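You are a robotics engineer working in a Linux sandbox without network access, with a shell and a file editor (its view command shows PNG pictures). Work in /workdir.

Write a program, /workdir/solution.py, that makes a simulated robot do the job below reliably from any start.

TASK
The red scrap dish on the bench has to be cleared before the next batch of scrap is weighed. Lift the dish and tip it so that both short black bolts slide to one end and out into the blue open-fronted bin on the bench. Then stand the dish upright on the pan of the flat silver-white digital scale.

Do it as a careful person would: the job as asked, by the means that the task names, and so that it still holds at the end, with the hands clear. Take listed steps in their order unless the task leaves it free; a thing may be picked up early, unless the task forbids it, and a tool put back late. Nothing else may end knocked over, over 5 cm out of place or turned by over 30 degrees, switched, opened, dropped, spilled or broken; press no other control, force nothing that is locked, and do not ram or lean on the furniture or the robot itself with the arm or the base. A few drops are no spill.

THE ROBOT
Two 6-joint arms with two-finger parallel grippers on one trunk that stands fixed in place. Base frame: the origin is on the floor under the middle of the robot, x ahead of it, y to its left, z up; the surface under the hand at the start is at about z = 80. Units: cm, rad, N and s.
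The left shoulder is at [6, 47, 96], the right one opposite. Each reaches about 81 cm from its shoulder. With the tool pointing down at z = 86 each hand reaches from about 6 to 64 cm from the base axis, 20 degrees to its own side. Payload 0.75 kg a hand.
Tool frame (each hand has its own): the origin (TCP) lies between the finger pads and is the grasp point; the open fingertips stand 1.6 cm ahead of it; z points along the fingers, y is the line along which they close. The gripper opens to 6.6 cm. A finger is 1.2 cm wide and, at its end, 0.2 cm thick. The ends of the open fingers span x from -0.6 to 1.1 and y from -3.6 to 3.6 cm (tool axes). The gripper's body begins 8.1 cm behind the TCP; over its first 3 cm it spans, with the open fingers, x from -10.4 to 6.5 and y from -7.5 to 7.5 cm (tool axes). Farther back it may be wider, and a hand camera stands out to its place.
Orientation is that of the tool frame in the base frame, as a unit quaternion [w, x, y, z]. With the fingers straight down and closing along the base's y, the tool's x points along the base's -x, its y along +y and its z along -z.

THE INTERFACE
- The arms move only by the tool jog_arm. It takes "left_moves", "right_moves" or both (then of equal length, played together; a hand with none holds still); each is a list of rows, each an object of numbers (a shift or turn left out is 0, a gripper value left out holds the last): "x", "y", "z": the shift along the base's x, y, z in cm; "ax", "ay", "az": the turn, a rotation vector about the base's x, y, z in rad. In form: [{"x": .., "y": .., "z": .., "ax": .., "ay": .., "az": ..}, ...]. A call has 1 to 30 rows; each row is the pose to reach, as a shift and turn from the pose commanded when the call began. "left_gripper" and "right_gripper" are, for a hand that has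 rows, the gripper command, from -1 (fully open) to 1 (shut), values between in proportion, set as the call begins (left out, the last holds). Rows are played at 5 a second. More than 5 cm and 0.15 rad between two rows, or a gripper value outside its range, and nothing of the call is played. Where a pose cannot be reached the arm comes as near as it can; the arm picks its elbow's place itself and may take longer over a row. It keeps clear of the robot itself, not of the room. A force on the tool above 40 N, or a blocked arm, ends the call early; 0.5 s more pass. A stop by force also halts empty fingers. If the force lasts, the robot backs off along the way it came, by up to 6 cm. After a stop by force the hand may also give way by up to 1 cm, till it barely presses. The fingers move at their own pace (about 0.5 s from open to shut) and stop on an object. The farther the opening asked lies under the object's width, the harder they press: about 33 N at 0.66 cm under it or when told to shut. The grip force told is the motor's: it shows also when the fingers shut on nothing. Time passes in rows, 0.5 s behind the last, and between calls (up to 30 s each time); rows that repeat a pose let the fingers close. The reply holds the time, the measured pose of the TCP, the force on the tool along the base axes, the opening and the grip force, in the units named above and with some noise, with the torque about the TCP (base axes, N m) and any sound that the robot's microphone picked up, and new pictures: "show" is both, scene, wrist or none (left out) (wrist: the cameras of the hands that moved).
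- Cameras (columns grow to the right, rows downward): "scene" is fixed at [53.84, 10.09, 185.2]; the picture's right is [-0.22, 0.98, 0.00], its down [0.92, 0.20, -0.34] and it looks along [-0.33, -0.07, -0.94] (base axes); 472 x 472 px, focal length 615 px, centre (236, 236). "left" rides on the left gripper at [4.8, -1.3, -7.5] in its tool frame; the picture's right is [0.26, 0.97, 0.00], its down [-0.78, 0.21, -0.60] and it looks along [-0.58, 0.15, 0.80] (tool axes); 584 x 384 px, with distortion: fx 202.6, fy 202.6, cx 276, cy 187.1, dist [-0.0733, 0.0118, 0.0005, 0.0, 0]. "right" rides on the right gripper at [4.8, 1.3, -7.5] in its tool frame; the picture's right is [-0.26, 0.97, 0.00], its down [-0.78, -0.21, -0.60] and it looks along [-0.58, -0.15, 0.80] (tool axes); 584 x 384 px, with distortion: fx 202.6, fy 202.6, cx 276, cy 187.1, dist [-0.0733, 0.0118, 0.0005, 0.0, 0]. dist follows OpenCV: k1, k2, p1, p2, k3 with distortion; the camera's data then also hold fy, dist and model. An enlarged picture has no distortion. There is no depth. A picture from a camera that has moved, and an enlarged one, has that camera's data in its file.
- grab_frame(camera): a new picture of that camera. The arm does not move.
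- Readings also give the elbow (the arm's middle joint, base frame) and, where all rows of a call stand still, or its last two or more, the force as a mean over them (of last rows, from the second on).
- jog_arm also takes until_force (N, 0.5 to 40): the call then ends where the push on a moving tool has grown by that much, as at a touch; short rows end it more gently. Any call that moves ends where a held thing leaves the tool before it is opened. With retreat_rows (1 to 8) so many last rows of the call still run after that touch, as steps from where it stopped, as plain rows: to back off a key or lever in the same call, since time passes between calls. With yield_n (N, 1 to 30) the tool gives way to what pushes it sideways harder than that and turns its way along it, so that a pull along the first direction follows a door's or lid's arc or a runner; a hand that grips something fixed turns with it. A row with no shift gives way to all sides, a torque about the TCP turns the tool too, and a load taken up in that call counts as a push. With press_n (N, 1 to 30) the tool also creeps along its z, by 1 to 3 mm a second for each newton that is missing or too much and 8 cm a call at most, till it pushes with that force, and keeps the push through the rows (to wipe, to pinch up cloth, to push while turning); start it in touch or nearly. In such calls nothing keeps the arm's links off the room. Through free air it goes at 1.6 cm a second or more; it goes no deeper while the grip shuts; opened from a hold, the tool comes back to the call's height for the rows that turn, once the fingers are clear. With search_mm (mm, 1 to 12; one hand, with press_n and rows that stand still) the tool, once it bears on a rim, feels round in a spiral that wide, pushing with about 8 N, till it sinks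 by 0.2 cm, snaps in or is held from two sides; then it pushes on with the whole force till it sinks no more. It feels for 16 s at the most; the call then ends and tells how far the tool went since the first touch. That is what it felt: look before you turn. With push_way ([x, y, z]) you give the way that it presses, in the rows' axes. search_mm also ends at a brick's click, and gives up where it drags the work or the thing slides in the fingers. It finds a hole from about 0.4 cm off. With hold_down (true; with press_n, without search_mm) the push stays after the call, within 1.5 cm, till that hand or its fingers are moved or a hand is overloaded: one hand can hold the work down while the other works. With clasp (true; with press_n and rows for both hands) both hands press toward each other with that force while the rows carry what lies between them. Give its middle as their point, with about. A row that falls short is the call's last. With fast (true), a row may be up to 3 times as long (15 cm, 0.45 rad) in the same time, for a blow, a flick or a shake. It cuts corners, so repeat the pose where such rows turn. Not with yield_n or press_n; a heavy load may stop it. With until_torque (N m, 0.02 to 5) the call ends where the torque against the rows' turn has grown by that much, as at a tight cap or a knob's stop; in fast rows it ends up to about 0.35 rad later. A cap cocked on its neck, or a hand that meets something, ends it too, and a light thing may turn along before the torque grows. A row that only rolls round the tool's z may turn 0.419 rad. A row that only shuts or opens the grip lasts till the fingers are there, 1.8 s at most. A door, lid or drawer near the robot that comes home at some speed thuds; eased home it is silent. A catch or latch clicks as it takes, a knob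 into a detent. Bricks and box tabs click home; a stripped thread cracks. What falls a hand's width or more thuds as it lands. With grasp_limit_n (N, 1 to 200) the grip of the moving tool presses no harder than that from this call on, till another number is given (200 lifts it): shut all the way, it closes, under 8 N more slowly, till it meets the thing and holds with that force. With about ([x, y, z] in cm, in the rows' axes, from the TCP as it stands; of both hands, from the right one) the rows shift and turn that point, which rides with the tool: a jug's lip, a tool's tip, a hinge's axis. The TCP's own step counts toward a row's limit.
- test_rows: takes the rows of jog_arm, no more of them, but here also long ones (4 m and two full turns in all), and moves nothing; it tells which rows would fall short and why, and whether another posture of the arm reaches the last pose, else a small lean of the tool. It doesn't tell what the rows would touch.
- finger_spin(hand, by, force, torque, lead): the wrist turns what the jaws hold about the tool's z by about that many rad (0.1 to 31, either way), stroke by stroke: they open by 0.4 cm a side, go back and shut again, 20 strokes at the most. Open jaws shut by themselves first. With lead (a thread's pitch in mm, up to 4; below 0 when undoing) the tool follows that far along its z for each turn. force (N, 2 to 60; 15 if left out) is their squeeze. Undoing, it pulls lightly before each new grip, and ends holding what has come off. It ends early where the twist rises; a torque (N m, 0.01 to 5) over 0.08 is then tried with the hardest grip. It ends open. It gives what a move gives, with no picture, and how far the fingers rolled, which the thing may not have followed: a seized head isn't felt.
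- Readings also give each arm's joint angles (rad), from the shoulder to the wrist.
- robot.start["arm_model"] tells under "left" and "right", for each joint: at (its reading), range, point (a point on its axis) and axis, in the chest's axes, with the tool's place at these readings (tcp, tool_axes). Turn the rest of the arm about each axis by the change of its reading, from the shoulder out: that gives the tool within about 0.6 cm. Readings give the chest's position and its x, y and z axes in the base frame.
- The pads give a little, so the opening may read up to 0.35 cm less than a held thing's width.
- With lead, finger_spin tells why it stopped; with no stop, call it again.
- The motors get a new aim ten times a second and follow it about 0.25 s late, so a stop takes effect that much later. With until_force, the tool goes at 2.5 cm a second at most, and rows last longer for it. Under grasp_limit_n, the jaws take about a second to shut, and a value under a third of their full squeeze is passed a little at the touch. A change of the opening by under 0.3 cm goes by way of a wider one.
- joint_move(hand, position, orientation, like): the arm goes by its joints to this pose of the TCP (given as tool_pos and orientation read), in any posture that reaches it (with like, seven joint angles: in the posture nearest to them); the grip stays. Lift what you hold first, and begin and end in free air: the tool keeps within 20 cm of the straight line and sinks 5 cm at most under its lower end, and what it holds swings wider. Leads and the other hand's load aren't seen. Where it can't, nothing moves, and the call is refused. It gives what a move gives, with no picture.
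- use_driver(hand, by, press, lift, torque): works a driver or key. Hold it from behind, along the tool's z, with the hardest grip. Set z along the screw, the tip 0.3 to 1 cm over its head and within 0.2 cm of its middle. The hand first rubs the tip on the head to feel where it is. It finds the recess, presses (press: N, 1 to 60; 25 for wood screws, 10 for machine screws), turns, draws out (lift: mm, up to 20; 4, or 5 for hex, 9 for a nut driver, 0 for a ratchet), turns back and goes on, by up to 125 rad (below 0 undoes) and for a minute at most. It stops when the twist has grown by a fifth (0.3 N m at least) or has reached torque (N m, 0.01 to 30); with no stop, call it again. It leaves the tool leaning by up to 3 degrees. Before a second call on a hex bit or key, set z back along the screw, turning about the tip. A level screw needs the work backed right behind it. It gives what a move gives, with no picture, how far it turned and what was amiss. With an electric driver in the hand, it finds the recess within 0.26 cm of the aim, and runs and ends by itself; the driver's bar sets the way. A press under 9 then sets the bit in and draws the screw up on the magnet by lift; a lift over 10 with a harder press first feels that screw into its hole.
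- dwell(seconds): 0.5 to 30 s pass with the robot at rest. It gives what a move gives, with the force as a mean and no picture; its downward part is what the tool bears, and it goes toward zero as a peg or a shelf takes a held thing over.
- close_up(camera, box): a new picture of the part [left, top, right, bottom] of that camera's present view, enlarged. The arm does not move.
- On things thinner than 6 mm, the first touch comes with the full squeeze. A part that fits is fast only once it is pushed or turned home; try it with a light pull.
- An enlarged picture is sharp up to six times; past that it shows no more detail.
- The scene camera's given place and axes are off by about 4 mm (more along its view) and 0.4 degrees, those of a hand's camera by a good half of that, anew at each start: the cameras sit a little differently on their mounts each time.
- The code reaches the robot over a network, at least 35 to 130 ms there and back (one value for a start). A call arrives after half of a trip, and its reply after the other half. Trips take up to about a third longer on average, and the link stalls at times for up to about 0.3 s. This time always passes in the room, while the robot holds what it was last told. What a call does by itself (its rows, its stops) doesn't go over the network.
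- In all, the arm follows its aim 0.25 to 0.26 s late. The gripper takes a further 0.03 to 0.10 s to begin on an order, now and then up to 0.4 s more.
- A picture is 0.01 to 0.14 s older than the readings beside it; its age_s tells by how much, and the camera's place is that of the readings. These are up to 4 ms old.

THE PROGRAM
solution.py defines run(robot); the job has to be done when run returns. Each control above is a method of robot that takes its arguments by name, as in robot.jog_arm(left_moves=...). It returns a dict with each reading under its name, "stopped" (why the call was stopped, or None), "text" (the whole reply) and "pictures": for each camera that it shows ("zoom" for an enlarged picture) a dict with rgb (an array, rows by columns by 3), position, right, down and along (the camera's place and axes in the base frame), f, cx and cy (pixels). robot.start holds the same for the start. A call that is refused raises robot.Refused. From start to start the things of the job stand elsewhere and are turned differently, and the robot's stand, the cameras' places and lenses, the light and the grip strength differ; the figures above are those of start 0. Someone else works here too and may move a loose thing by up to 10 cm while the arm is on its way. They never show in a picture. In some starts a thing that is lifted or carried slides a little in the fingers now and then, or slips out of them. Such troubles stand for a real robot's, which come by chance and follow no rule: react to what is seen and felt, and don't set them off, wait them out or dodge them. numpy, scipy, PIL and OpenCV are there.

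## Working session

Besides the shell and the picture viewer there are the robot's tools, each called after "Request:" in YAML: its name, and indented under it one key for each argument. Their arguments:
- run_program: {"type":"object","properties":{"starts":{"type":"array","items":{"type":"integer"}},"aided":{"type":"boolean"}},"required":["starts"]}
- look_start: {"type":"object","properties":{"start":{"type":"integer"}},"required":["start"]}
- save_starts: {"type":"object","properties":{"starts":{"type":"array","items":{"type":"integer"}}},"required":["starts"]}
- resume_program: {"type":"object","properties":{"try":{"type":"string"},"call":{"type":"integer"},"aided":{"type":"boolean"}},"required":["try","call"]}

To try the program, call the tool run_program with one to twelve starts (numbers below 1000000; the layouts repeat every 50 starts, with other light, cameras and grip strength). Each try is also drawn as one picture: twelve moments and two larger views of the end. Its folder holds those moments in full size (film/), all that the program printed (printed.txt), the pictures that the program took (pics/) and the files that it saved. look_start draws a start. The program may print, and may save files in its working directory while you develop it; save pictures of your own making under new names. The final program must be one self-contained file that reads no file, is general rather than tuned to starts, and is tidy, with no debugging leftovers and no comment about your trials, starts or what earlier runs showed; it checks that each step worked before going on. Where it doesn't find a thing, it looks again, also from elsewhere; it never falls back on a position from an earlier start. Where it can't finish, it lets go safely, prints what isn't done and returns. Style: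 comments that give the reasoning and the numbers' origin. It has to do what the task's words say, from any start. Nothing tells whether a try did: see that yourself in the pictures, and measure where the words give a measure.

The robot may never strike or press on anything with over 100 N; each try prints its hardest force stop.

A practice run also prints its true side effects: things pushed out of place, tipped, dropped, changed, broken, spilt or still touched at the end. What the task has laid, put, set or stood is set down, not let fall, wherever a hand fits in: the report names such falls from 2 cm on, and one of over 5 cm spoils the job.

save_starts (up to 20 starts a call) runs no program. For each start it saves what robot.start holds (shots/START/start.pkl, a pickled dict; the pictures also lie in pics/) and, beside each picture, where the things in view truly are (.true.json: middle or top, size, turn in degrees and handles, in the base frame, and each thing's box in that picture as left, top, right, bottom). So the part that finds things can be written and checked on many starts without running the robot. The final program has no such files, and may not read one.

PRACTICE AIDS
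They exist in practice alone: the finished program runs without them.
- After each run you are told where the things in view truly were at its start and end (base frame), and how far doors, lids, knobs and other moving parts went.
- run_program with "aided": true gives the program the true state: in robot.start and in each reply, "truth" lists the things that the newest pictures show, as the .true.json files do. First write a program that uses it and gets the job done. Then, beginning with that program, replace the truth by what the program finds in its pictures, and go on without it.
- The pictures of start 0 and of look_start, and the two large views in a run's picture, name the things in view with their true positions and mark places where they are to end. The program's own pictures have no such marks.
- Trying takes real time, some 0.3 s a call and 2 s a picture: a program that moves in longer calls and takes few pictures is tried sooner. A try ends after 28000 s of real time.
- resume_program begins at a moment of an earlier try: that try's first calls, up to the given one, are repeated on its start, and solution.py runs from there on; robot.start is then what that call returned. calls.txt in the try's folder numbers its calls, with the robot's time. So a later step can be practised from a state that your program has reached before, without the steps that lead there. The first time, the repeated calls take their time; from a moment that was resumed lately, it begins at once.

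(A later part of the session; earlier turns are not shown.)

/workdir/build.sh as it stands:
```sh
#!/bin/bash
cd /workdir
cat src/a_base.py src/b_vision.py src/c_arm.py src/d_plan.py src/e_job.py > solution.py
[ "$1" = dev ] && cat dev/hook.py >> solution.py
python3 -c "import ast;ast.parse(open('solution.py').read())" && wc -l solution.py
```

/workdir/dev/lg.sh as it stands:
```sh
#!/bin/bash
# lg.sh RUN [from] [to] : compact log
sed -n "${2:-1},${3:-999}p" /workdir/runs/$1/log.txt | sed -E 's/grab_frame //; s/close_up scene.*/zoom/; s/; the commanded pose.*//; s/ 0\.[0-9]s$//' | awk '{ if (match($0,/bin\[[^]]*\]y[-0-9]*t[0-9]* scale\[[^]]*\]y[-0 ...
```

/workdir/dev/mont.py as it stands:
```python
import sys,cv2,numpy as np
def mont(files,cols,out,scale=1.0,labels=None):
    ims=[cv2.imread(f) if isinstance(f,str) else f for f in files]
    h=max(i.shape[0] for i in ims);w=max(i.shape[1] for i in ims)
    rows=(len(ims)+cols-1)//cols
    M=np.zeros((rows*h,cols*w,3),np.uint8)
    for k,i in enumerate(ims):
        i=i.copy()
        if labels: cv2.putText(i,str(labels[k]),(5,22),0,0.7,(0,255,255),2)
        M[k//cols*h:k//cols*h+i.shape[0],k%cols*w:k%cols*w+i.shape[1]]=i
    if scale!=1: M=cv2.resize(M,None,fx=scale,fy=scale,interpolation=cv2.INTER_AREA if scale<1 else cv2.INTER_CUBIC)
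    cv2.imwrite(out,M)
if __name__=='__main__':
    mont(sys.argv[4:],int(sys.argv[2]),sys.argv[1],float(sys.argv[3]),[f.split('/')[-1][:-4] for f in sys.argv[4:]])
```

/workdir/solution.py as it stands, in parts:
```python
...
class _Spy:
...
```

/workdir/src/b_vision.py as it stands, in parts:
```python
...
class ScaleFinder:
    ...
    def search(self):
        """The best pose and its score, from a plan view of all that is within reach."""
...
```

```bash
cd /workdir && W=230 dev/lg.sh 018_start103 | head -170
```

```text
> round
 1 l 6 t 1.8 [17.13,23.73,112.28] F [5.7,-11.1,9.6] q [-0.0,1.78,1.13] w 6.58 0.1  
 2 r 6 t 3.6 [17.14,-23.69,112.14] F [7.1,9.5,8.9] q [-0.0,1.77,1.12] w 6.61 0.1  
 3 scene dish[35.0,0.0,81.5]y-90t0 bin[38.8,20.0,83.7]y61t0 scale[36.0,-22.0,80.9]y-90t0 b[[35.0,1.5,81.6],[35.0,-1.5,81.6]]
 = find_standing dish [34.8,-0.2,80.0]y90t0 1.00
 4 zoom
 = bolts_in_dish [[35.0,-1.9,81.6],[35.0,1.2,81.6]]
 = find_standing bin [38.6,19.9,80.0]y61t0 1.00
 = search [35.7,-22.3,80.0]y-89t0 0.96 2.5s
 = find_scale [35.7,-22.3,80.0]y-89t0 2.5s
> take left
 5 l 14 t 11.5 [30.43,1.94,90.7] F [-10.0,14.2,0.1] q [0.2,0.93,2.48] w 2.36 0.1  
 6 left dish[35.0,0.0,81.5]y-90t0 
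 = track dish [34.5,0.7,79.8]y95t3 1.00
 7 l 3 t 12.8 [31.14,1.62,87.91] F [1.6,-4.0,6.0] q [0.31,0.78,2.46] w 2.36 0.1  
 8 left dish[35.0,0.0,81.5]y-90t0 
 = track dish [34.8,0.7,79.9]y95t4 1.00
 9 l 2 t 14.0 [31.05,2.21,85.96] F [1.1,-4.1,6.4] q [0.35,0.76,2.41] w 2.36 0.1  
 10 left dish[35.0,0.0,81.5]y-90t0 
 = track dish [35.0,0.8,79.9]y95t4 1.00
 11 scene dish[35.0,0.0,81.5]y-90t0 
 = track bin [38.6,19.9,80.0]y61t0 1.00
 = bin_moved False
 = find_scale [35.7,-22.3,80.0]y-90t0
 = scale_moved False
 12 l 5 t 15.9 [31.07,2.14,82.6] F [2.1,-4.8,6.1] q [0.39,0.68,2.36] w 2.36 0.0  
 13 left dish[35.0,0.0,81.5]y-90t0 
 = track dish [35.2,0.9,79.9]y95t4 1.00
 14 l 5 t 17.9 [31.12,2.18,82.54] F [2.0,-1.2,7.4] q [0.39,0.68,2.36] w 0.2 29.9  
 15 l 5 t 19.4 [30.58,2.89,84.17] F [-1.5,0.4,-9.0] q [0.35,0.78,2.41] w 0.51 0.1  
 16 left dish[34.2,0.8,81.5]y-91t0  b[[34.4,2.2,81.7],[34.1,-0.8,81.7]]
!!! the dish is not in the fingers
> round
 17 l 5 t 21.3 [30.65,2.83,84.37] F [-1.4,0.6,-10.5] q [0.34,0.78,2.42] w 2.4 0.0  
 18 l 6 t 23.0 [30.87,2.45,92.19] F [-0.2,0.9,-10.5] q [0.29,0.99,2.51] w 2.4 0.2  
 19 l 15 t 26.6 [17.15,23.67,112.23] F [5.8,-11.0,7.3] q [0.0,1.76,1.13] w 2.4 0.1  
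 20 scene dish[34.2,0.9,81.5]y-90t0  b[[34.3,2.3,81.6],[34.2,-0.7,81.6]]
 = find_standing dish [34.0,0.7,80.0]y90t0 1.00
 21 zoom
 = bolts_in_dish [[34.1,-1.1,81.6],[34.3,1.9,81.6]]
 = find_standing bin [38.6,19.9,80.0]y61t0 1.00
 = find_scale [35.7,-22.3,80.0]y-90t0
> take left
 22 l 14 t 32.6 [29.56,-0.16,90.62] F [-8.5,13.3,1.4] q [0.38,0.73,2.34] w 2.4 0.1  
 23 left dish[34.2,0.9,81.5]y-90t0 
 = track dish [33.5,1.5,79.8]y94t4 1.00
 24 l 3 t 34.1 [30.42,-0.51,88.0] F [0.1,-2.0,6.3] q [0.54,0.61,2.27] w 2.4 0.1  
 25 left dish[34.2,0.9,81.5]y-90t0 
 = track dish [33.8,1.5,79.9]y95t6 1.00
 26 l 2 t 35.2 [30.65,0.05,86.24] F [1.5,-3.4,5.6] q [0.64,0.6,2.16] w 2.4 0.0  
 27 left dish[34.2,0.9,81.5]y-90t0 
 = track dish [34.1,1.6,79.9]y94t5 1.00
 28 scene dish[34.2,0.9,81.5]y-90t0 
 = track bin [38.6,19.9,80.0]y61t0 1.00
 = bin_moved False
 = find_scale [35.7,-22.3,80.0]y-90t0
 = scale_moved False
 29 l 5 t 37.2 [30.69,0.09,82.85] F [3.0,-4.0,5.5] q [0.73,0.53,2.06] w 2.4 0.0  
 30 left dish[34.2,0.9,81.5]y-90t0 
 = track dish [34.4,1.8,79.9]y95t5 1.00
 31 l 5 t 39.1 [30.69,0.07,82.8] F [0.1,-1.1,6.5] q [0.74,0.53,2.04] w 0.22 30.3  
 32 l 5 t 40.7 [30.18,0.79,84.29] F [-1.3,1.5,-10.9] q [0.64,0.62,2.17] w 0.21 29.9  
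 33 left dish[33.5,1.7,82.8]y-90t4  b[[33.7,3.1,83.0],[33.5,0.1,82.9]]
 = track dish [33.5,2.6,81.2]y95t6 1.00
 = measure_hold [-1.4,3.8,2.7] lean -32 roll 1 twist -0
 = take [-1.5,3.8,2.6] lean -30 roll -0 twist 0
> stand left
 34 l 4 t 42.7 [28.68,-2.74,86.48] F [-6.7,11.0,2.5] q [0.48,0.61,2.29] w 0.21 30.3  
 35 left dish[32.2,-2.3,84.8]y-95t11  b[[15.3,11.3,53.1],[32.2,1.5,83.6]]
 = track dish [32.4,-1.8,83.1]y90t12 1.00
 = measure_hold [-1.7,3.7,3.2] lean -18 roll 2 twist -1
 36 scene dish[32.2,-2.4,84.8]y-95t11  b[[10.0,12.4,5.5],[32.2,1.5,83.6]]
 = track bin [38.6,19.9,80.0]y61t0 1.00
 = bin_moved False
 = find_scale [35.7,-22.3,80.0]y-90t0
 = scale_moved False
 37 zoom
 = track dish [32.1,-2.7,84.5]y85t12 1.00
 = true_offset [-0.3,-0.9,1.4] seen in bin [-22.7,-4.9,5.9]
 38 l 2 t 44.2 [29.37,-2.77,86.19] F [-9.6,18.2,-0.1] q [0.24,0.9,2.51] w 0.21 29.9  
 39 scene dish[33.2,-2.0,84.7]y-95t2  b[[12.4,14.6,5.4],[33.2,2.1,84.4]]
 = track bin [38.6,19.9,80.0]y61t0 1.00
 = bin_moved False
 = find_scale [35.7,-22.3,80.0]y-90t0
 = scale_moved False
> lower left
 40 l 1 t 45.2 [29.42,-2.75,85.93] F [-5.5,10.0,2.8] q [0.24,0.9,2.51] w 0.21 30.1  
 41 l 1 t 45.9 [29.48,-2.84,85.57] F [-2.7,7.1,3.0] q [0.24,0.89,2.51] w 0.21 30.0  
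 42 l 1 t 46.7 [29.56,-2.97,85.39] F [-0.9,1.3,4.4] q [0.24,0.88,2.5] w 0.21 29.7  
 43 l 1 t 47.5 [29.63,-3.06,85.05] F [1.6,-3.0,4.7] q [0.24,0.87,2.5] w 0.21 30.1  
 44 l 1 t 48.2 [29.66,-3.07,84.69] F [2.1,-2.8,4.8] q [0.24,0.86,2.5] w 0.21 29.9  
 45 l 1 t 49.0 [29.66,-3.02,84.27] F [3.3,-4.0,5.2] q [0.24,0.85,2.5] w 0.21 29.9  
 46 l 1 t 49.8 [29.65,-3.07,83.89] F [2.6,-3.9,6.0] q [0.24,0.84,2.5] w 0.21 30.2  
 47 l 1 t 50.5 [29.65,-3.03,83.46] F [2.1,-3.4,5.8] q [0.24,0.83,2.5] w 0.21 30.2  
 48 l 1 t 51.3 [29.63,-3.04,83.14] F [2.8,-3.7,5.3] q [0.25,0.83,2.49] w 0.21 29.5  
 49 l 1 t 52.1 [29.69,-3.17,83.08] F [2.1,-2.4,8.1] q [0.25,0.82,2.49] w 0.21 29.6  
 50 l 1 t 52.9 [29.68,-3.18,83.07] F [1.8,-3.9,3.4] q [0.25,0.82,2.49] w 0.21 30.0  
 51 l 5 t 54.8 [29.57,-3.01,82.99] F [3.2,-4.0,3.7] q [0.25,0.82,2.49] w 2.4 0.0  
> round
 52 l 6 t 56.5 [29.29,-2.61,88.35] F [-1.1,0.6,-8.9] q [0.22,1.01,2.55] w 2.4 0.1  
 53 l 14 t 59.9 [17.21,23.62,112.21] F [6.1,-10.9,7.7] q [0.0,1.76,1.13] w 2.4 0.1  
 54 scene dish[33.4,-2.4,81.5]y-95t0  b[[12.4,14.6,5.4],[33.3,1.6,81.1]]
 = find_standing dish [33.3,-2.6,80.0]y85t0 1.00
 55 zoom
 = bolts_in_dish [[33.5,1.3,81.6]]
 = find_standing bin [38.6,19.9,80.0]y61t0 1.00
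 = find_scale [35.7,-22.3,80.0]y-90t0
> take left
 56 l 14 t 66.6 [29.1,-0.15,90.69] F [-10.2,14.3,-1.0] q [0.42,0.77,2.24] w 2.4 0.0  
 57 left dish[33.4,-2.4,81.5]y-95t0 
 = track dish [33.1,-1.7,79.9]y90t4 1.00
 58 l 3 t 68.0 [29.78,-0.55,88.03] F [1.5,-2.6,5.9] q [0.6,0.64,2.15] w 2.4 0.0  
 59 left dish[33.4,-2.4,81.5]y-95t0 
 = track dish [33.4,-1.7,80.0]y90t5 1.00
 60 l 2 t 69.3 [29.91,0.04,86.05] F [1.6,-3.5,6.3] q [0.65,0.64,2.08] w 2.4 0.1  
 61 left dish[33.4,-2.4,81.5]y-95t0 
 = track dish [33.7,-1.6,80.0]y90t4 1.00
 62 scene dish[33.4,-2.4,81.5]y-95t0 
 = track bin [38.6,19.9,80.0]y61t0 1.00
 = bin_moved False
 = find_scale [35.7,-22.3,80.0]y-89t0
 = scale_moved False
 63 l 5 t 71.4 [29.99,0.11,82.78] F [2.5,-4.1,6.4] q [0.72,0.57,1.99] w 2.4 0.0  
 64 left dish[33.4,-2.4,81.5]y-95t0 
 = track dish [34.0,-1.5,80.0]y90t4 1.00
 65 l 5 t 73.4 [29.98,0.15,82.75] F [-4.8,5.8,3.2] q [0.72,0.57,1.99] w 0.21 30.1  
 66 l 5 t 75.0 [29.53,0.84,84.27] F [-2.2,0.7,-11.3] q [0.63,0.66,2.11] w 0.21 30.0  
 67 left dish[32.7,-1.6,82.8]y-95t3  b[[12.4,14.6,5.4],[32.4,1.8,82.5]]
 = track dish [33.0,-0.7,81.3]y90t6 1.00
 = measure_hold [1.5,3.8,2.5] lean -30 roll -0 twist 0
 = take [1.5,3.8,2.6] lean -30 roll -0 twist 0 1.1s
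 68 scene dish[32.7,-1.5,82.8]y-95t3  b[[12.4,14.6,5.4],[32.4,1.7,82.6]]
 = track bin [38.6,19.9,80.0]y61t0 1.00
 = bin_moved False
 69 l 30 t 82.2 [39.88,13.24,92.04] F [23.4,-28.1,0.5] q [-0.25,2.05,-0.57] w 0.21 29.5  
 70 l 3 t 83.4 [39.58,12.92,92.34] F [20.5,-26.1,0.3] q [-0.36,1.87,-0.84] w 0.21 30.2  
> tip left
 71 left dish[36.3,15.1,90.4]y78t3  b[[12.4,14.6,5.4],[34.9,19.3,90.1]]
 = track dish [35.8,15.1,88.6]y-99t5 1.00
 = measure_hold [1.9,3.9,3.7] lean -35 roll -1 twist 0
!!! the dish has slid too far to be tipped
 72 l 1 t 84.4 [39.54,12.96,93.41] F [-0.9,2.1,-8.5] q [-0.36,1.91,-0.86] w 0.21 30.0  
> round
> stand left
 73 l 30 t 91.4 [28.52,0.71,87.48] F [-8.6,14.3,1.7] q [0.58,0.51,2.14] w 0.2 30.3  
 74 left dish[31.9,-1.8,85.0]y-93t10  b[[12.4,14.6,5.4],[34.0,-5.8,84.4]]
 = track dish [32.4,-0.7,83.4]y91t8 1.00
 = measure_hold [2.0,3.8,3.9] lean -41 roll -1 twist 0
 75 scene dish[31.9,-1.8,85.0]y-93t10 
 = track bin [38.6,19.9,80.0]y61t0 1.00
 = bin_moved False
 = find_scale [35.7,-22.3,80.0]y-89t0
 = scale_moved False
 76 zoom
 = track dish [31.9,-1.7,84.5]y87t10 1.00
 = true_offset [-0.6,-1.0,1.1] seen in bin [-22.4,-4.5,6.0]
 77 l 2 t 93.1 [29.49,0.31,87.78] F [1.7,-2.8,5.4] q [1.01,0.45,1.68] w 0.2 30.2  
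 78 scene dish[32.6,-2.6,85.5]y-95t4  b[[12.4,14.6,5.4],[34.6,-6.7,85.4]]
 = track bin [38.6,19.9,80.0]y61t0 1.00
 = bin_moved False
 = find_scale [35.7,-22.3,80.0]y-89t0
 = scale_moved False
> lower left
 79 l 1 t 94.1 [29.53,0.3,87.41] F [1.5,-2.9,5.9] q [1.04,0.44,1.66] w 0.2 30.0  
 80 l 1 t 95.0 [29.56,0.29,87.08] F [2.7,-3.2,5.8] q [1.06,0.44,1.64] w 0.2 29.5  
 81 l 1 t 95.8 [29.54,0.3,86.64] F [1.7,-3.6,5.2] q [1.08,0.44,1.62] w 0.2 29.6  
 82 l 1 t 96.5 [29.52,0.36,86.2] F [2.4,-2.3,5.6] q [1.1,0.43,1.59] w 0.2 30.2  
 83 l 1 t 97.3 [29.5,0.35,85.8] F [2.2,-2.5,4.5] q [1.13,0.42,1.57] w 0.2 30.0  
 84 l 1 t 98.1 [29.5,0.35,85.49] F [1.3,-2.8,5.7] q [1.14,0.42,1.54] w 0.2 29.8  
 85 l 1 t 98.8 [29.57,0.35,84.94] F [1.0,-2.1,5.2] q [1.17,0.41,1.52] w 0.2 29.8  
```

View /workdir/runs/018_start103/film.png

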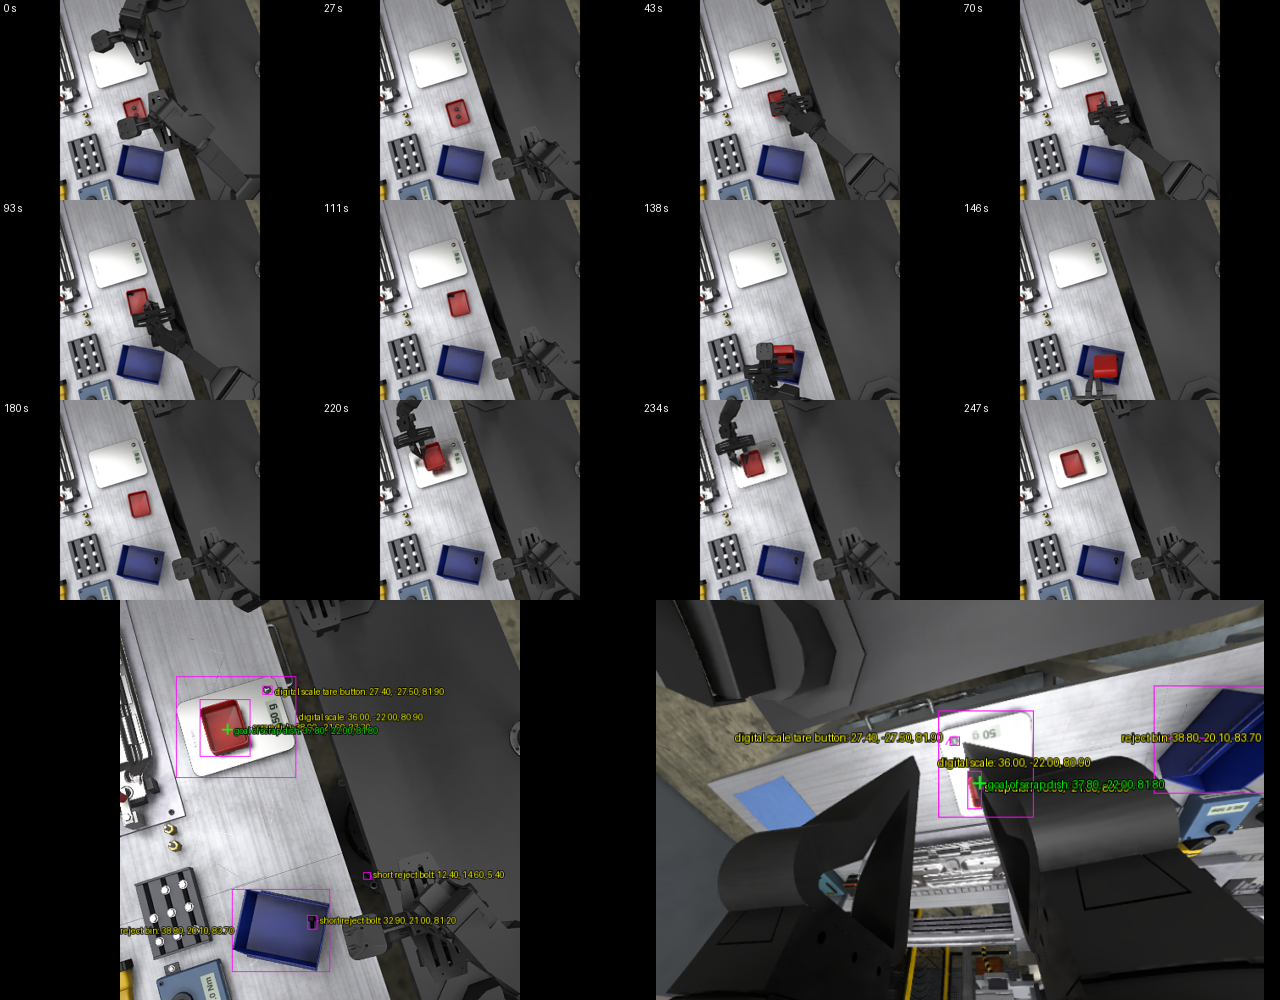

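```bash
cd /workdir && ls runs/018_start103/pics | grep png | head -40; sed -n 28,40p runs/018_start103/calls.txt | cut -c1-600; grep -l "b\[\[.*, 5\.[0-9]\]" runs/*/log.txt
```

```text
000_left.png
000_right.png
000_scene.png
003_scene.png
004_zoom.png
007_left.png
009_left.png
011_left.png
012_scene.png
014_left.png
018_left.png
023_scene.png
024_zoom.png
027_left.png
029_left.png
031_left.png
032_scene.png
034_left.png
038_left.png
040_left.png
041_scene.png
042_zoom.png
044_scene.png
061_scene.png
062_zoom.png
065_left.png
067_left.png
069_left.png
070_scene.png
072_left.png
076_left.png
077_scene.png
081_left.png
085_left.png
086_scene.png
087_zoom.png
089_scene.png
109_scene.png
110_zoom.png
113_left.png
28 35.5 s grab_frame
29 37.2 s jog_arm
30 37.2 s grab_frame
31 39.1 s jog_arm
32 40.7 s jog_arm
33 40.7 s grab_frame
34 42.7 s jog_arm
35 42.8 s grab_frame
36 43.0 s grab_frame
37 43.2 s close_up
38 44.2 s jog_arm
39 44.3 s grab_frame
40 45.2 s jog_arm
runs/018_start103/log.txt
```

```bash
cd /workdir && python3 dev/mont.py dev/m.png 2 1.3 runs/018_start103/pics/034_left.png runs/018_start103/pics/038_left.png runs/018_start103/pics/040_left.png runs/018_start103/pics/042_zoom.png; ls runs/018_start103 runs/018_start103/film
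```

```text
runs/018_start103:
calls.txt
film
film.png
jogs.pkl
log.txt
off.pkl
pics
printed.txt
solution.py

runs/018_start103/film:
00_0s.png
01_27s.png
02_43s.png
03_70s.png
04_93s.png
05_111s.png
06_138s.png
07_146s.png
08_180s.png
09_220s.png
10_234s.png
11_247s.png
```

View /workdir/dev/m.png

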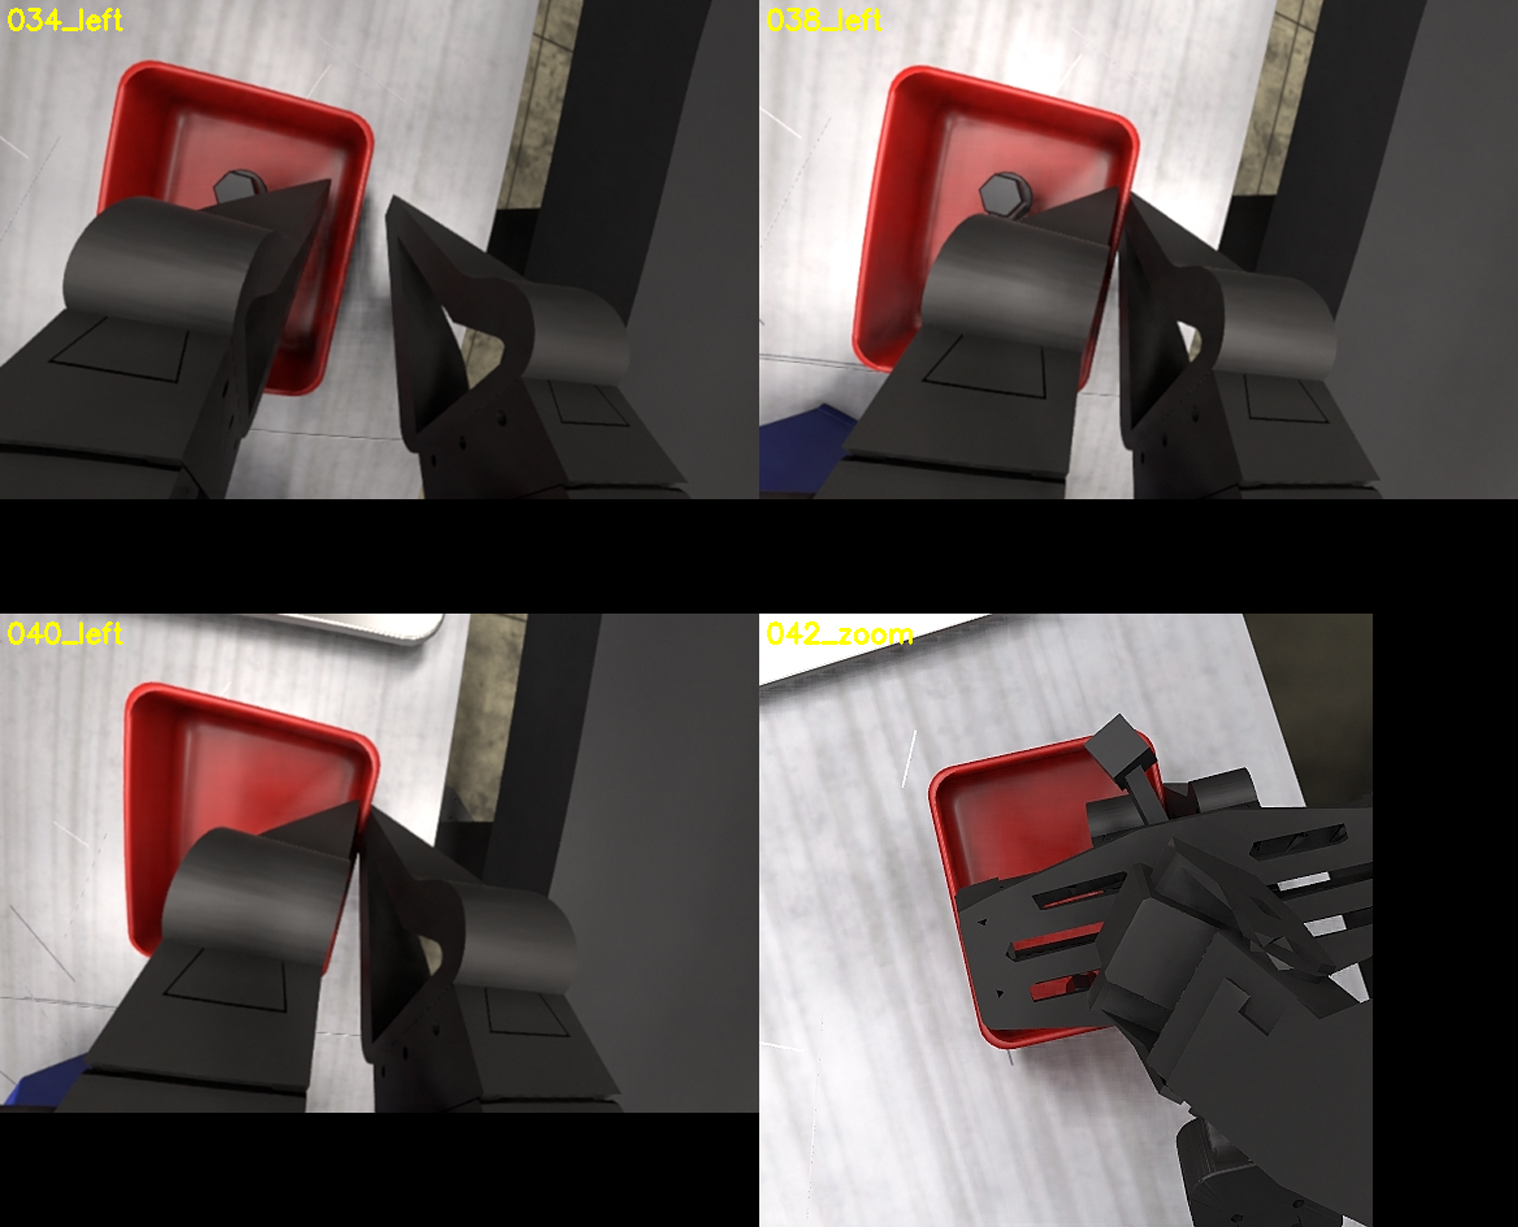

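```bash
cd /workdir && cat > dev/slides.py <<'EOF'
import glob,re,ast,numpy as np
n=0
for f in sorted(glob.glob('runs/*/log.txt')):
    L=open(f).read().split('\n'); prev=None; state=None; pstate=None; n+=1
    for i,l in enumerate(L):
        if l.startswith('> take'): prev=None; who=l
        if 'grab_frame' in l: state=l
        m=re.search(r'= measure_hold (\[.*?\]) lean (-?\d+)',l)
        if m:
            g=(np.array(ast.literal_eval(m.group(1))),int(m.group(2)))
            if prev is not None and (abs(g[1]-prev[1])>6 or np.linalg.norm(g[0]-prev[0])>0.6):
                print(f[5:-8],who,prev,'->',g)
                for s in (pstate,state): print('      ',re.sub(r'bin\[.*?scale\S*','',s).strip()[:150])
            prev=g; pstate=state
print(n)
EOF
python3 dev/slides.py | cut -c1-200
```

```text
012_start12 > take left (array([1.7, 3.8, 2.6]), -34) -> (array([2.3, 3.8, 3.1]), -37)
       21 grab_frame left dish[42.9, 36.0, 95.1]y-114t72  -17.0, 80.9]y-90t0 b[[40.6, 36.7, 91.7], [42.4, 35.4, 91.7]]
       28 grab_frame left dish[34.0, 4.3, 85.1]y-87t5  -17.0, 80.9]y-90t0 b[[39.2, 34.0, 81.2], [38.8, 32.3, 81.2]]
012_start14 > take left (array([ 1.9, -3.6,  3.2]), -35) -> (array([ 2.4, -3.6,  3.6]), -39)
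       21 grab_frame left dish[41.3, 33.8, 95.0]y-132t73  -17.0, 80.9]y-90t0 b[[41.4, 32.4, 91.3], [39.7, 34.3, 91.6]]
       28 grab_frame left dish[41.5, 4.5, 84.2]y-91t6  -17.0, 80.9]y-90t0 b[[37.6, 33.5, 81.7], [34.4, 26.8, 81.2]]
012_start17 > take left (array([1.2, 4. , 2.3]), -21) -> (array([-1.3,  3.5,  6. ]), -17)
       21 grab_frame left dish[43.0, 23.7, 100.4]y-135t73  -22.0, 80.9]y-90t0 b[[44.8, 21.3, 99.3], [43.6, 21.8, 97.0]]
       25 grab_frame left dish[37.1, 19.9, 98.8]y30t127  -22.0, 80.9]y-90t0 b[[42.3, 21.4, 81.4], [35.6, 17.8, 81.2]]
012_start17 > take left (array([-1.3,  3.5,  6. ]), -17) -> (array([1.3, 3.9, 2.5]), -21)
       25 grab_frame left dish[37.1, 19.9, 98.8]y30t127  -22.0, 80.9]y-90t0 b[[42.3, 21.4, 81.4], [35.6, 17.8, 81.2]]
       27 grab_frame left dish[43.5, 26.4, 95.9]y-141t5  -22.0, 80.9]y-90t0 b[[42.3, 21.4, 81.4], [35.6, 17.8, 81.2]]
012_start19 > take left (array([-0.1,  3.6,  2.6]), -31) -> (array([0.7, 3.6, 2.7]), -25)
       23 grab_frame left dish[44.4, 22.7, 97.6]y-121t67  -22.0, 80.9]y-90t0 b[[44.5, 22.4, 96.6], [44.5, 21.4, 94.2]]
       30 grab_frame left dish[33.3, -2.0, 86.3]y-85t9  -22.0, 80.9]y-90t0 b[[40.8, 19.5, 81.2], [43.2, 21.5, 81.4]]
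013_start53 > take left (array([-1.3,  4. ,  2.8]), -32) -> (array([-1.3,  3.9,  3. ]), -24)
       31 grab_frame left dish[34.0, 1.7, 82.8]y-90t4  -22.0, 80.9]y-90t0 b[[34.1, 3.2, 83.0], [34.0, 0.2, 82.9]]
       34 grab_frame left dish[38.2, 15.2, 91.6]y88t12  -22.0, 80.9]y-90t0 b[[38.1, 13.7, 91.4], [38.2, 16.6, 92.0]]
014_start57 > take left (array([1.4, 3.8, 2.2]), -31) -> (array([2.5, 3.8, 2.2]), -26)
       22 grab_frame left dish[41.1, 34.4, 95.5]y-123t69  -17.0, 80.9]y-90t0 b[[41.0, 34.2, 94.5], [40.5, 33.5, 92.2]]
       31 grab_frame left dish[41.9, 35.8, 93.3]y-128t3  -17.0, 80.9]y-90t0 b[[38.4, 32.3, 81.4], [42.5, 29.3, 81.2]]
014_start62 > take left (array([2.2, 3.1, 2.3]), -38) -> (array([2.1, 3.6, 3.4]), -37)
       15 grab_frame left dish[34.5, 5.8, 83.1]y-90t2  -17.0, 80.9]y-90t0 b[[34.1, 7.5, 82.9], [35.5, 4.5, 82.7]]
       18 grab_frame left dish[43.4, 37.8, 91.5]y-114t6  -17.0, 80.9]y-90t0 b[[44.2, 41.8, 91.0], [45.1, 34.5, 91.0]]
014_start62 > take left (array([2.1, 3.6, 3.4]), -37) -> (array([2.3, 3.5, 3.8]), -44)
       18 grab_frame left dish[43.4, 37.8, 91.5]y-114t6  -17.0, 80.9]y-90t0 b[[44.2, 41.8, 91.0], [45.1, 34.5, 91.0]]
       21 grab_frame left dish[34.7, 5.1, 84.1]y-90t7  -17.0, 80.9]y-90t0 b[[35.8, 7.1, 83.8], [37.6, 2.7, 83.3]]
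014_start62 > take left (array([2.2, 3.1, 2.1]), -39) -> (array([1.9, 3.8, 2.7]), -31)
       51 grab_frame left dish[34.8, 5.0, 83.1]y-90t3  -17.0, 80.9]y-90t0 b[[37.6, 7.2, 82.7], [37.7, 2.7, 82.6]]
       54 grab_frame left dish[43.6, 37.4, 92.3]y-114t9  -17.0, 80.9]y-90t0 b[[47.0, 38.2, 91.4], [45.3, 34.1, 92.1]]
014_start62 > take left (array([2.1, 3.9, 2.7]), -30) -> (array([2.5, 3.6, 3. ]), -38)
       67 grab_frame left dish[43.4, 37.2, 92.0]y-114t8  -17.0, 80.9]y-90t0 b[[41.8, 26.3, 81.2], [45.2, 32.4, 81.7]]
       69 grab_frame left dish[34.7, 4.8, 84.6]y-88t5  -17.0, 80.9]y-90t0 b[[41.8, 26.3, 81.2], [45.2, 32.4, 81.7]]
014_start69 > take right (array([-2.7,  3.2,  2.1]), 39) -> (array([-2.3,  3.6,  2.6]), 34)
       15 grab_frame right dish[34.5, -0.6, 83.1]y-90t2  -22.0, 80.9]y-90t0 b[[34.5, 0.9, 83.2], [34.5, -2.1, 83.3]]
       17 grab_frame right dish[31.0, -1.8, 84.6]y-23t7  -22.0, 80.9]y-90t0 b[[29.6, -1.2, 84.9], [32.4, -2.4, 84.5]]
016_start101 > take left (array([1.4, 3.8, 2.8]), -33) -> (array([2. , 3.8, 2.6]), -25)
       22 grab_frame left dish[29.8, 28.3, 95.3]y105t69  -22.0, 80.9]y-90t0 b[[30.8, 28.5, 94.2], [31.1, 29.2, 91.8]]
       31 grab_frame left dish[29.8, 26.9, 93.6]y93t7  -22.0, 80.9]y-90t0 b[[28.2, 29.0, 81.7], [36.6, 35.0, 81.2]]
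016_start103 > take left (array([0.3, 3.8, 3. ]), -33) -> (array([0.1, 3.8, 4.1]), -27)
       116 grab_frame left dish[36.3, 15.1, 93.1]y77t1  -22.0, 80.9]y-90t0 b[[43.1, 20.3, 81.4], [37.4, 24.8, 81.4]]
       119 grab_frame left dish[30.3, -0.5, 85.0]y-95t5  -22.0, 80.9]y-90t0 b[[43.1, 20.3, 81.4], [37.4, 24.8, 81.4]]
016_start103 > take right (array([-1.8, -3.9,  2.6]), 31) -> (array([-2. , -3.8,  3.2]), 35)
       153 grab_frame right dish[30.2, -1.2, 83.1]y-96t3  -22.0, 80.9]y-90t0 b[[43.1, 20.3, 81.4], [37.4, 24.8, 81.4]]
       155 grab_frame right dish[36.9, -22.8, 85.7]y-90t4  -22.0, 80.9]y-90t0 b[[43.1, 20.3, 81.4], [37.4, 24.8, 81.4]]
016_start104 > take left (array([0.2, 4. , 2.7]), -31) -> (array([-0. ,  4. ,  3.8]), -21)
       31 grab_frame left dish[42.4, 22.0, 92.7]y-158t2  -27.0, 80.9]y-90t0 b[[37.9, 14.7, 81.2], [37.8, 23.8, 81.2]]
       33 grab_frame left dish[38.9, -4.9, 83.5]y-89t8  -27.0, 80.9]y-90t0 b[[37.9, 14.7, 81.2], [37.8, 23.8, 81.2]]
016_start108 > take left (array([1.8, 3.8, 2.2]), -27) -> (array([2. , 3.7, 2.8]), -31)
       31 grab_frame left dish[38.5, 35.0, 93.2]y-142t7  -22.0, 80.9]y-90t0 b[[29.9, 28.1, 81.4], [31.3, 27.5, 81.7]]
       33 grab_frame left dish[34.6, 0.5, 84.6]y-89t5  -22.0, 80.9]y-90t0 b[[29.9, 28.1, 81.4], [31.3, 27.5, 81.7]]
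017_start113 > take left (array([1.3, 3.8, 2.3]), -30) -> (array([1.6, 3.9, 3.1]), -32)
       50 grab_frame left dish[28.5, 26.9, 94.2]y80t4  -22.0, 80.9]y-90t0 b[[31.5, 34.4, 81.2], [25.2, 27.9, 81.4]]
       52 grab_frame left dish[35.6, 0.9, 83.8]y-89t5  -22.0, 80.9]y-90t0 b[[31.5, 34.4, 81.2], [25.2, 27.9, 81.4]]
017_start115 > take left (array([1.4, 4. , 2.5]), -32) -> (array([1.5, 4.1, 3.1]), -34)
       17 grab_frame left dish[34.6, -4.3, 82.9]y-90t3  -27.0, 80.9]y-90t0 b[[34.8, -2.8, 83.1], [34.7, -5.8, 82.9]]
       20 grab_frame left dish[40.3, 26.4, 92.5]y-120t0  -27.0, 80.9]y-90t0 b[[41.1, 27.7, 92.6], [39.6, 25.1, 92.6]]
017_start115 > take left (array([1.3, 4.1, 2.5]), -30) -> (array([1.4, 4. , 3.2]), -32)
       77 grab_frame left dish[40.7, 26.6, 95.6]y-120t3  -27.0, 80.9]y-90t0 b[[39.4, 15.2, 81.2], [44.1, 23.7, 81.2]]
       79 grab_frame left dish[34.4, -1.0, 84.8]y-90t2  -27.0, 80.9]y-90t0 b[[39.4, 15.2, 81.2], [44.1, 23.7, 81.2]]
017_start116 > take left (array([1.6, 3.7, 2.3]), -31) -> (array([2.3, 3.7, 2.5]), -30)
       22 grab_frame left dish[41.6, 31.0, 95.3]y-133t68  -22.0, 80.9]y-90t0 b[[42.2, 29.0, 91.5], [40.5, 30.7, 92.0]]
       31 grab_frame left dish[42.7, 32.1, 95.1]y-130t3  -22.0, 80.9]y-90t0 b[[40.6, 29.4, 81.7], [35.3, 24.5, 81.2]]
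017_start116 > take right (array([-1.6,  4. ,  2.3]), 31) -> (array([-1.6,  4. ,  3. ]), 35)
       69 grab_frame right dish[34.8, -0.3, 83.1]y-91t3  -22.0, 80.9]y-90t0 b[[40.6, 29.4, 81.7], [35.3, 24.5, 81.2]]
       71 grab_frame right dish[37.8, -22.5, 85.7]y-89t6  -22.0, 80.9]y-90t0 b[[40.6, 29.4, 81.7], [35.3, 24.5, 81.2]]
017_start119 > take left (array([ 1.4, -3.9,  2.5]), -30) -> (array([ 1.8, -3.8,  3.4]), -34)
       49 grab_frame left dish[32.7, -0.7, 83.0]y-28t2  -22.0, 80.9]y-90t0 b[[31.4, -0.1, 83.2], [34.0, -1.5, 83.1]]
       52 grab_frame left dish[40.0, 19.4, 92.0]y93t8  -22.0, 80.9]y-90t0 b[[40.1, 17.9, 92.2], [40.0, 20.9, 92.0]]
017_start119 > take left (array([-0.3,  3.8,  2.6]), 32) -> (array([0.2, 3.8, 3.2]), 22)
       101 grab_frame left dish[40.0, 19.4, 94.7]y95t8  -22.0, 80.9]y-90t0 b[[37.0, 20.6, 81.2], [44.1, 22.4, 81.4]]
       103 grab_frame left dish[35.4, 0.7, 86.3]y-114t12  -22.0, 80.9]y-90t0 b[[37.0, 20.6, 81.2], [44.1, 22.4, 81.4]]
018_start103 > take left (array([-1.4,  3.8,  2.7]), -32) -> (array([-1.7,  3.7,  3.2]), -18)
       33 grab_frame left dish[33.5, 1.7, 82.8]y-90t4  -22.0, 80.9]y-90t0 b[[33.7, 3.1, 83.0], [33.5, 0.1, 82.9]]
       35 grab_frame left dish[32.2, -2.3, 84.8]y-95t11  -22.0, 80.9]y-90t0 b[[15.3, 11.3, 53.1], [32.2, 1.5, 83.6]]
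018_start103 > take left (array([1.5, 3.8, 2.5]), -30) -> (array([1.9, 3.9, 3.7]), -35)
       67 grab_frame left dish[32.7, -1.6, 82.8]y-95t3  -22.0, 80.9]y-90t0 b[[12.4, 14.6, 5.4], [32.4, 1.8, 82.5]]
       71 grab_frame left dish[36.3, 15.1, 90.4]y78t3  -22.0, 80.9]y-90t0 b[[12.4, 14.6, 5.4], [34.9, 19.3, 90.1]]
018_start103 > take left (array([2.2, 3.9, 2.8]), -34) -> (array([2.5, 3.8, 3.4]), -46)
       124 grab_frame left dish[36.3, 15.2, 92.9]y77t2  -22.0, 80.9]y-90t0 b[[12.4, 14.6, 5.4], [32.9, 21.0, 81.2]]
       126 grab_frame left dish[32.1, -2.0, 84.7]y-93t15  -22.0, 80.9]y-90t0 b[[12.4, 14.6, 5.4], [32.9, 21.0, 81.2]]
018_start119 > take left (array([-0.3, -3.8,  2.6]), -28) -> (array([ 0.1, -3.9,  2.4]), -38)
       54 grab_frame left dish[39.9, 11.9, 96.0]y72t5  -22.0, 80.9]y-90t0 b[[36.7, 9.4, 95.9], [41.7, 9.6, 95.5]]
       58 grab_frame left dish[41.9, 13.4, 98.4]y85t72  -22.0, 80.9]y-90t0 b[[41.1, 14.5, 94.7], [44.1, 13.7, 94.5]]
018_start119 > take left (array([ 0.1, -3.9,  2.4]), -38) -> (array([ 0.2, -3.8,  3.1]), -27)
       58 grab_frame left dish[41.9, 13.4, 98.4]y85t72  -22.0, 80.9]y-90t0 b[[41.1, 14.5, 94.7], [44.1, 13.7, 94.5]]
       67 grab_frame left dish[40.1, 12.5, 97.1]y73t4  -22.0, 80.9]y-90t0 b[[44.2, 17.9, 81.2], [42.2, 20.8, 81.2]]
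018_start119 > take left (array([ 0.2, -3.8,  3.1]), -27) -> (array([ 0.1, -3.8,  3.8]), -23)
       67 grab_frame left dish[40.1, 12.5, 97.1]y73t4  -22.0, 80.9]y-90t0 b[[44.2, 17.9, 81.2], [42.2, 20.8, 81.2]]
       69 grab_frame left dish[32.5, -1.2, 85.9]y-25t1  -22.0, 80.9]y-90t0 b[[44.2, 17.9, 81.2], [42.2, 20.8, 81.2]]
018_start119 > take right (array([-0.2,  4. ,  2.5]), 31) -> (array([-0.2,  3.9,  3.4]), 28)
       115 grab_frame right dish[28.8, 6.2, 82.7]y-24t5  -22.0, 80.9]y-90t0 b[[44.2, 17.9, 81.2], [42.2, 20.8, 81.2]]
       117 grab_frame right dish[36.5, -22.7, 86.1]y-59t3  -22.0, 80.9]y-90t0 b[[44.2, 17.9, 81.2], [42.2, 20.8, 81.2]]
70
```

```bash
cd /workdir && ./build.sh dev && cat >> solution.py <<'EOF'
_ga = _Spy.__getattr__
def _ga2(self, name):
    f = _ga(self, name)
    if name != 'jog_arm': return f
    return lambda **k: f(**k, **({'grasp_limit_n': 13} if any(k.get(s + '_gripper') == 1 for s in ('left', 'right')) else {}))
_Spy.__getattr__ = _ga2
EOF
```

```text
1450 solution.py
```

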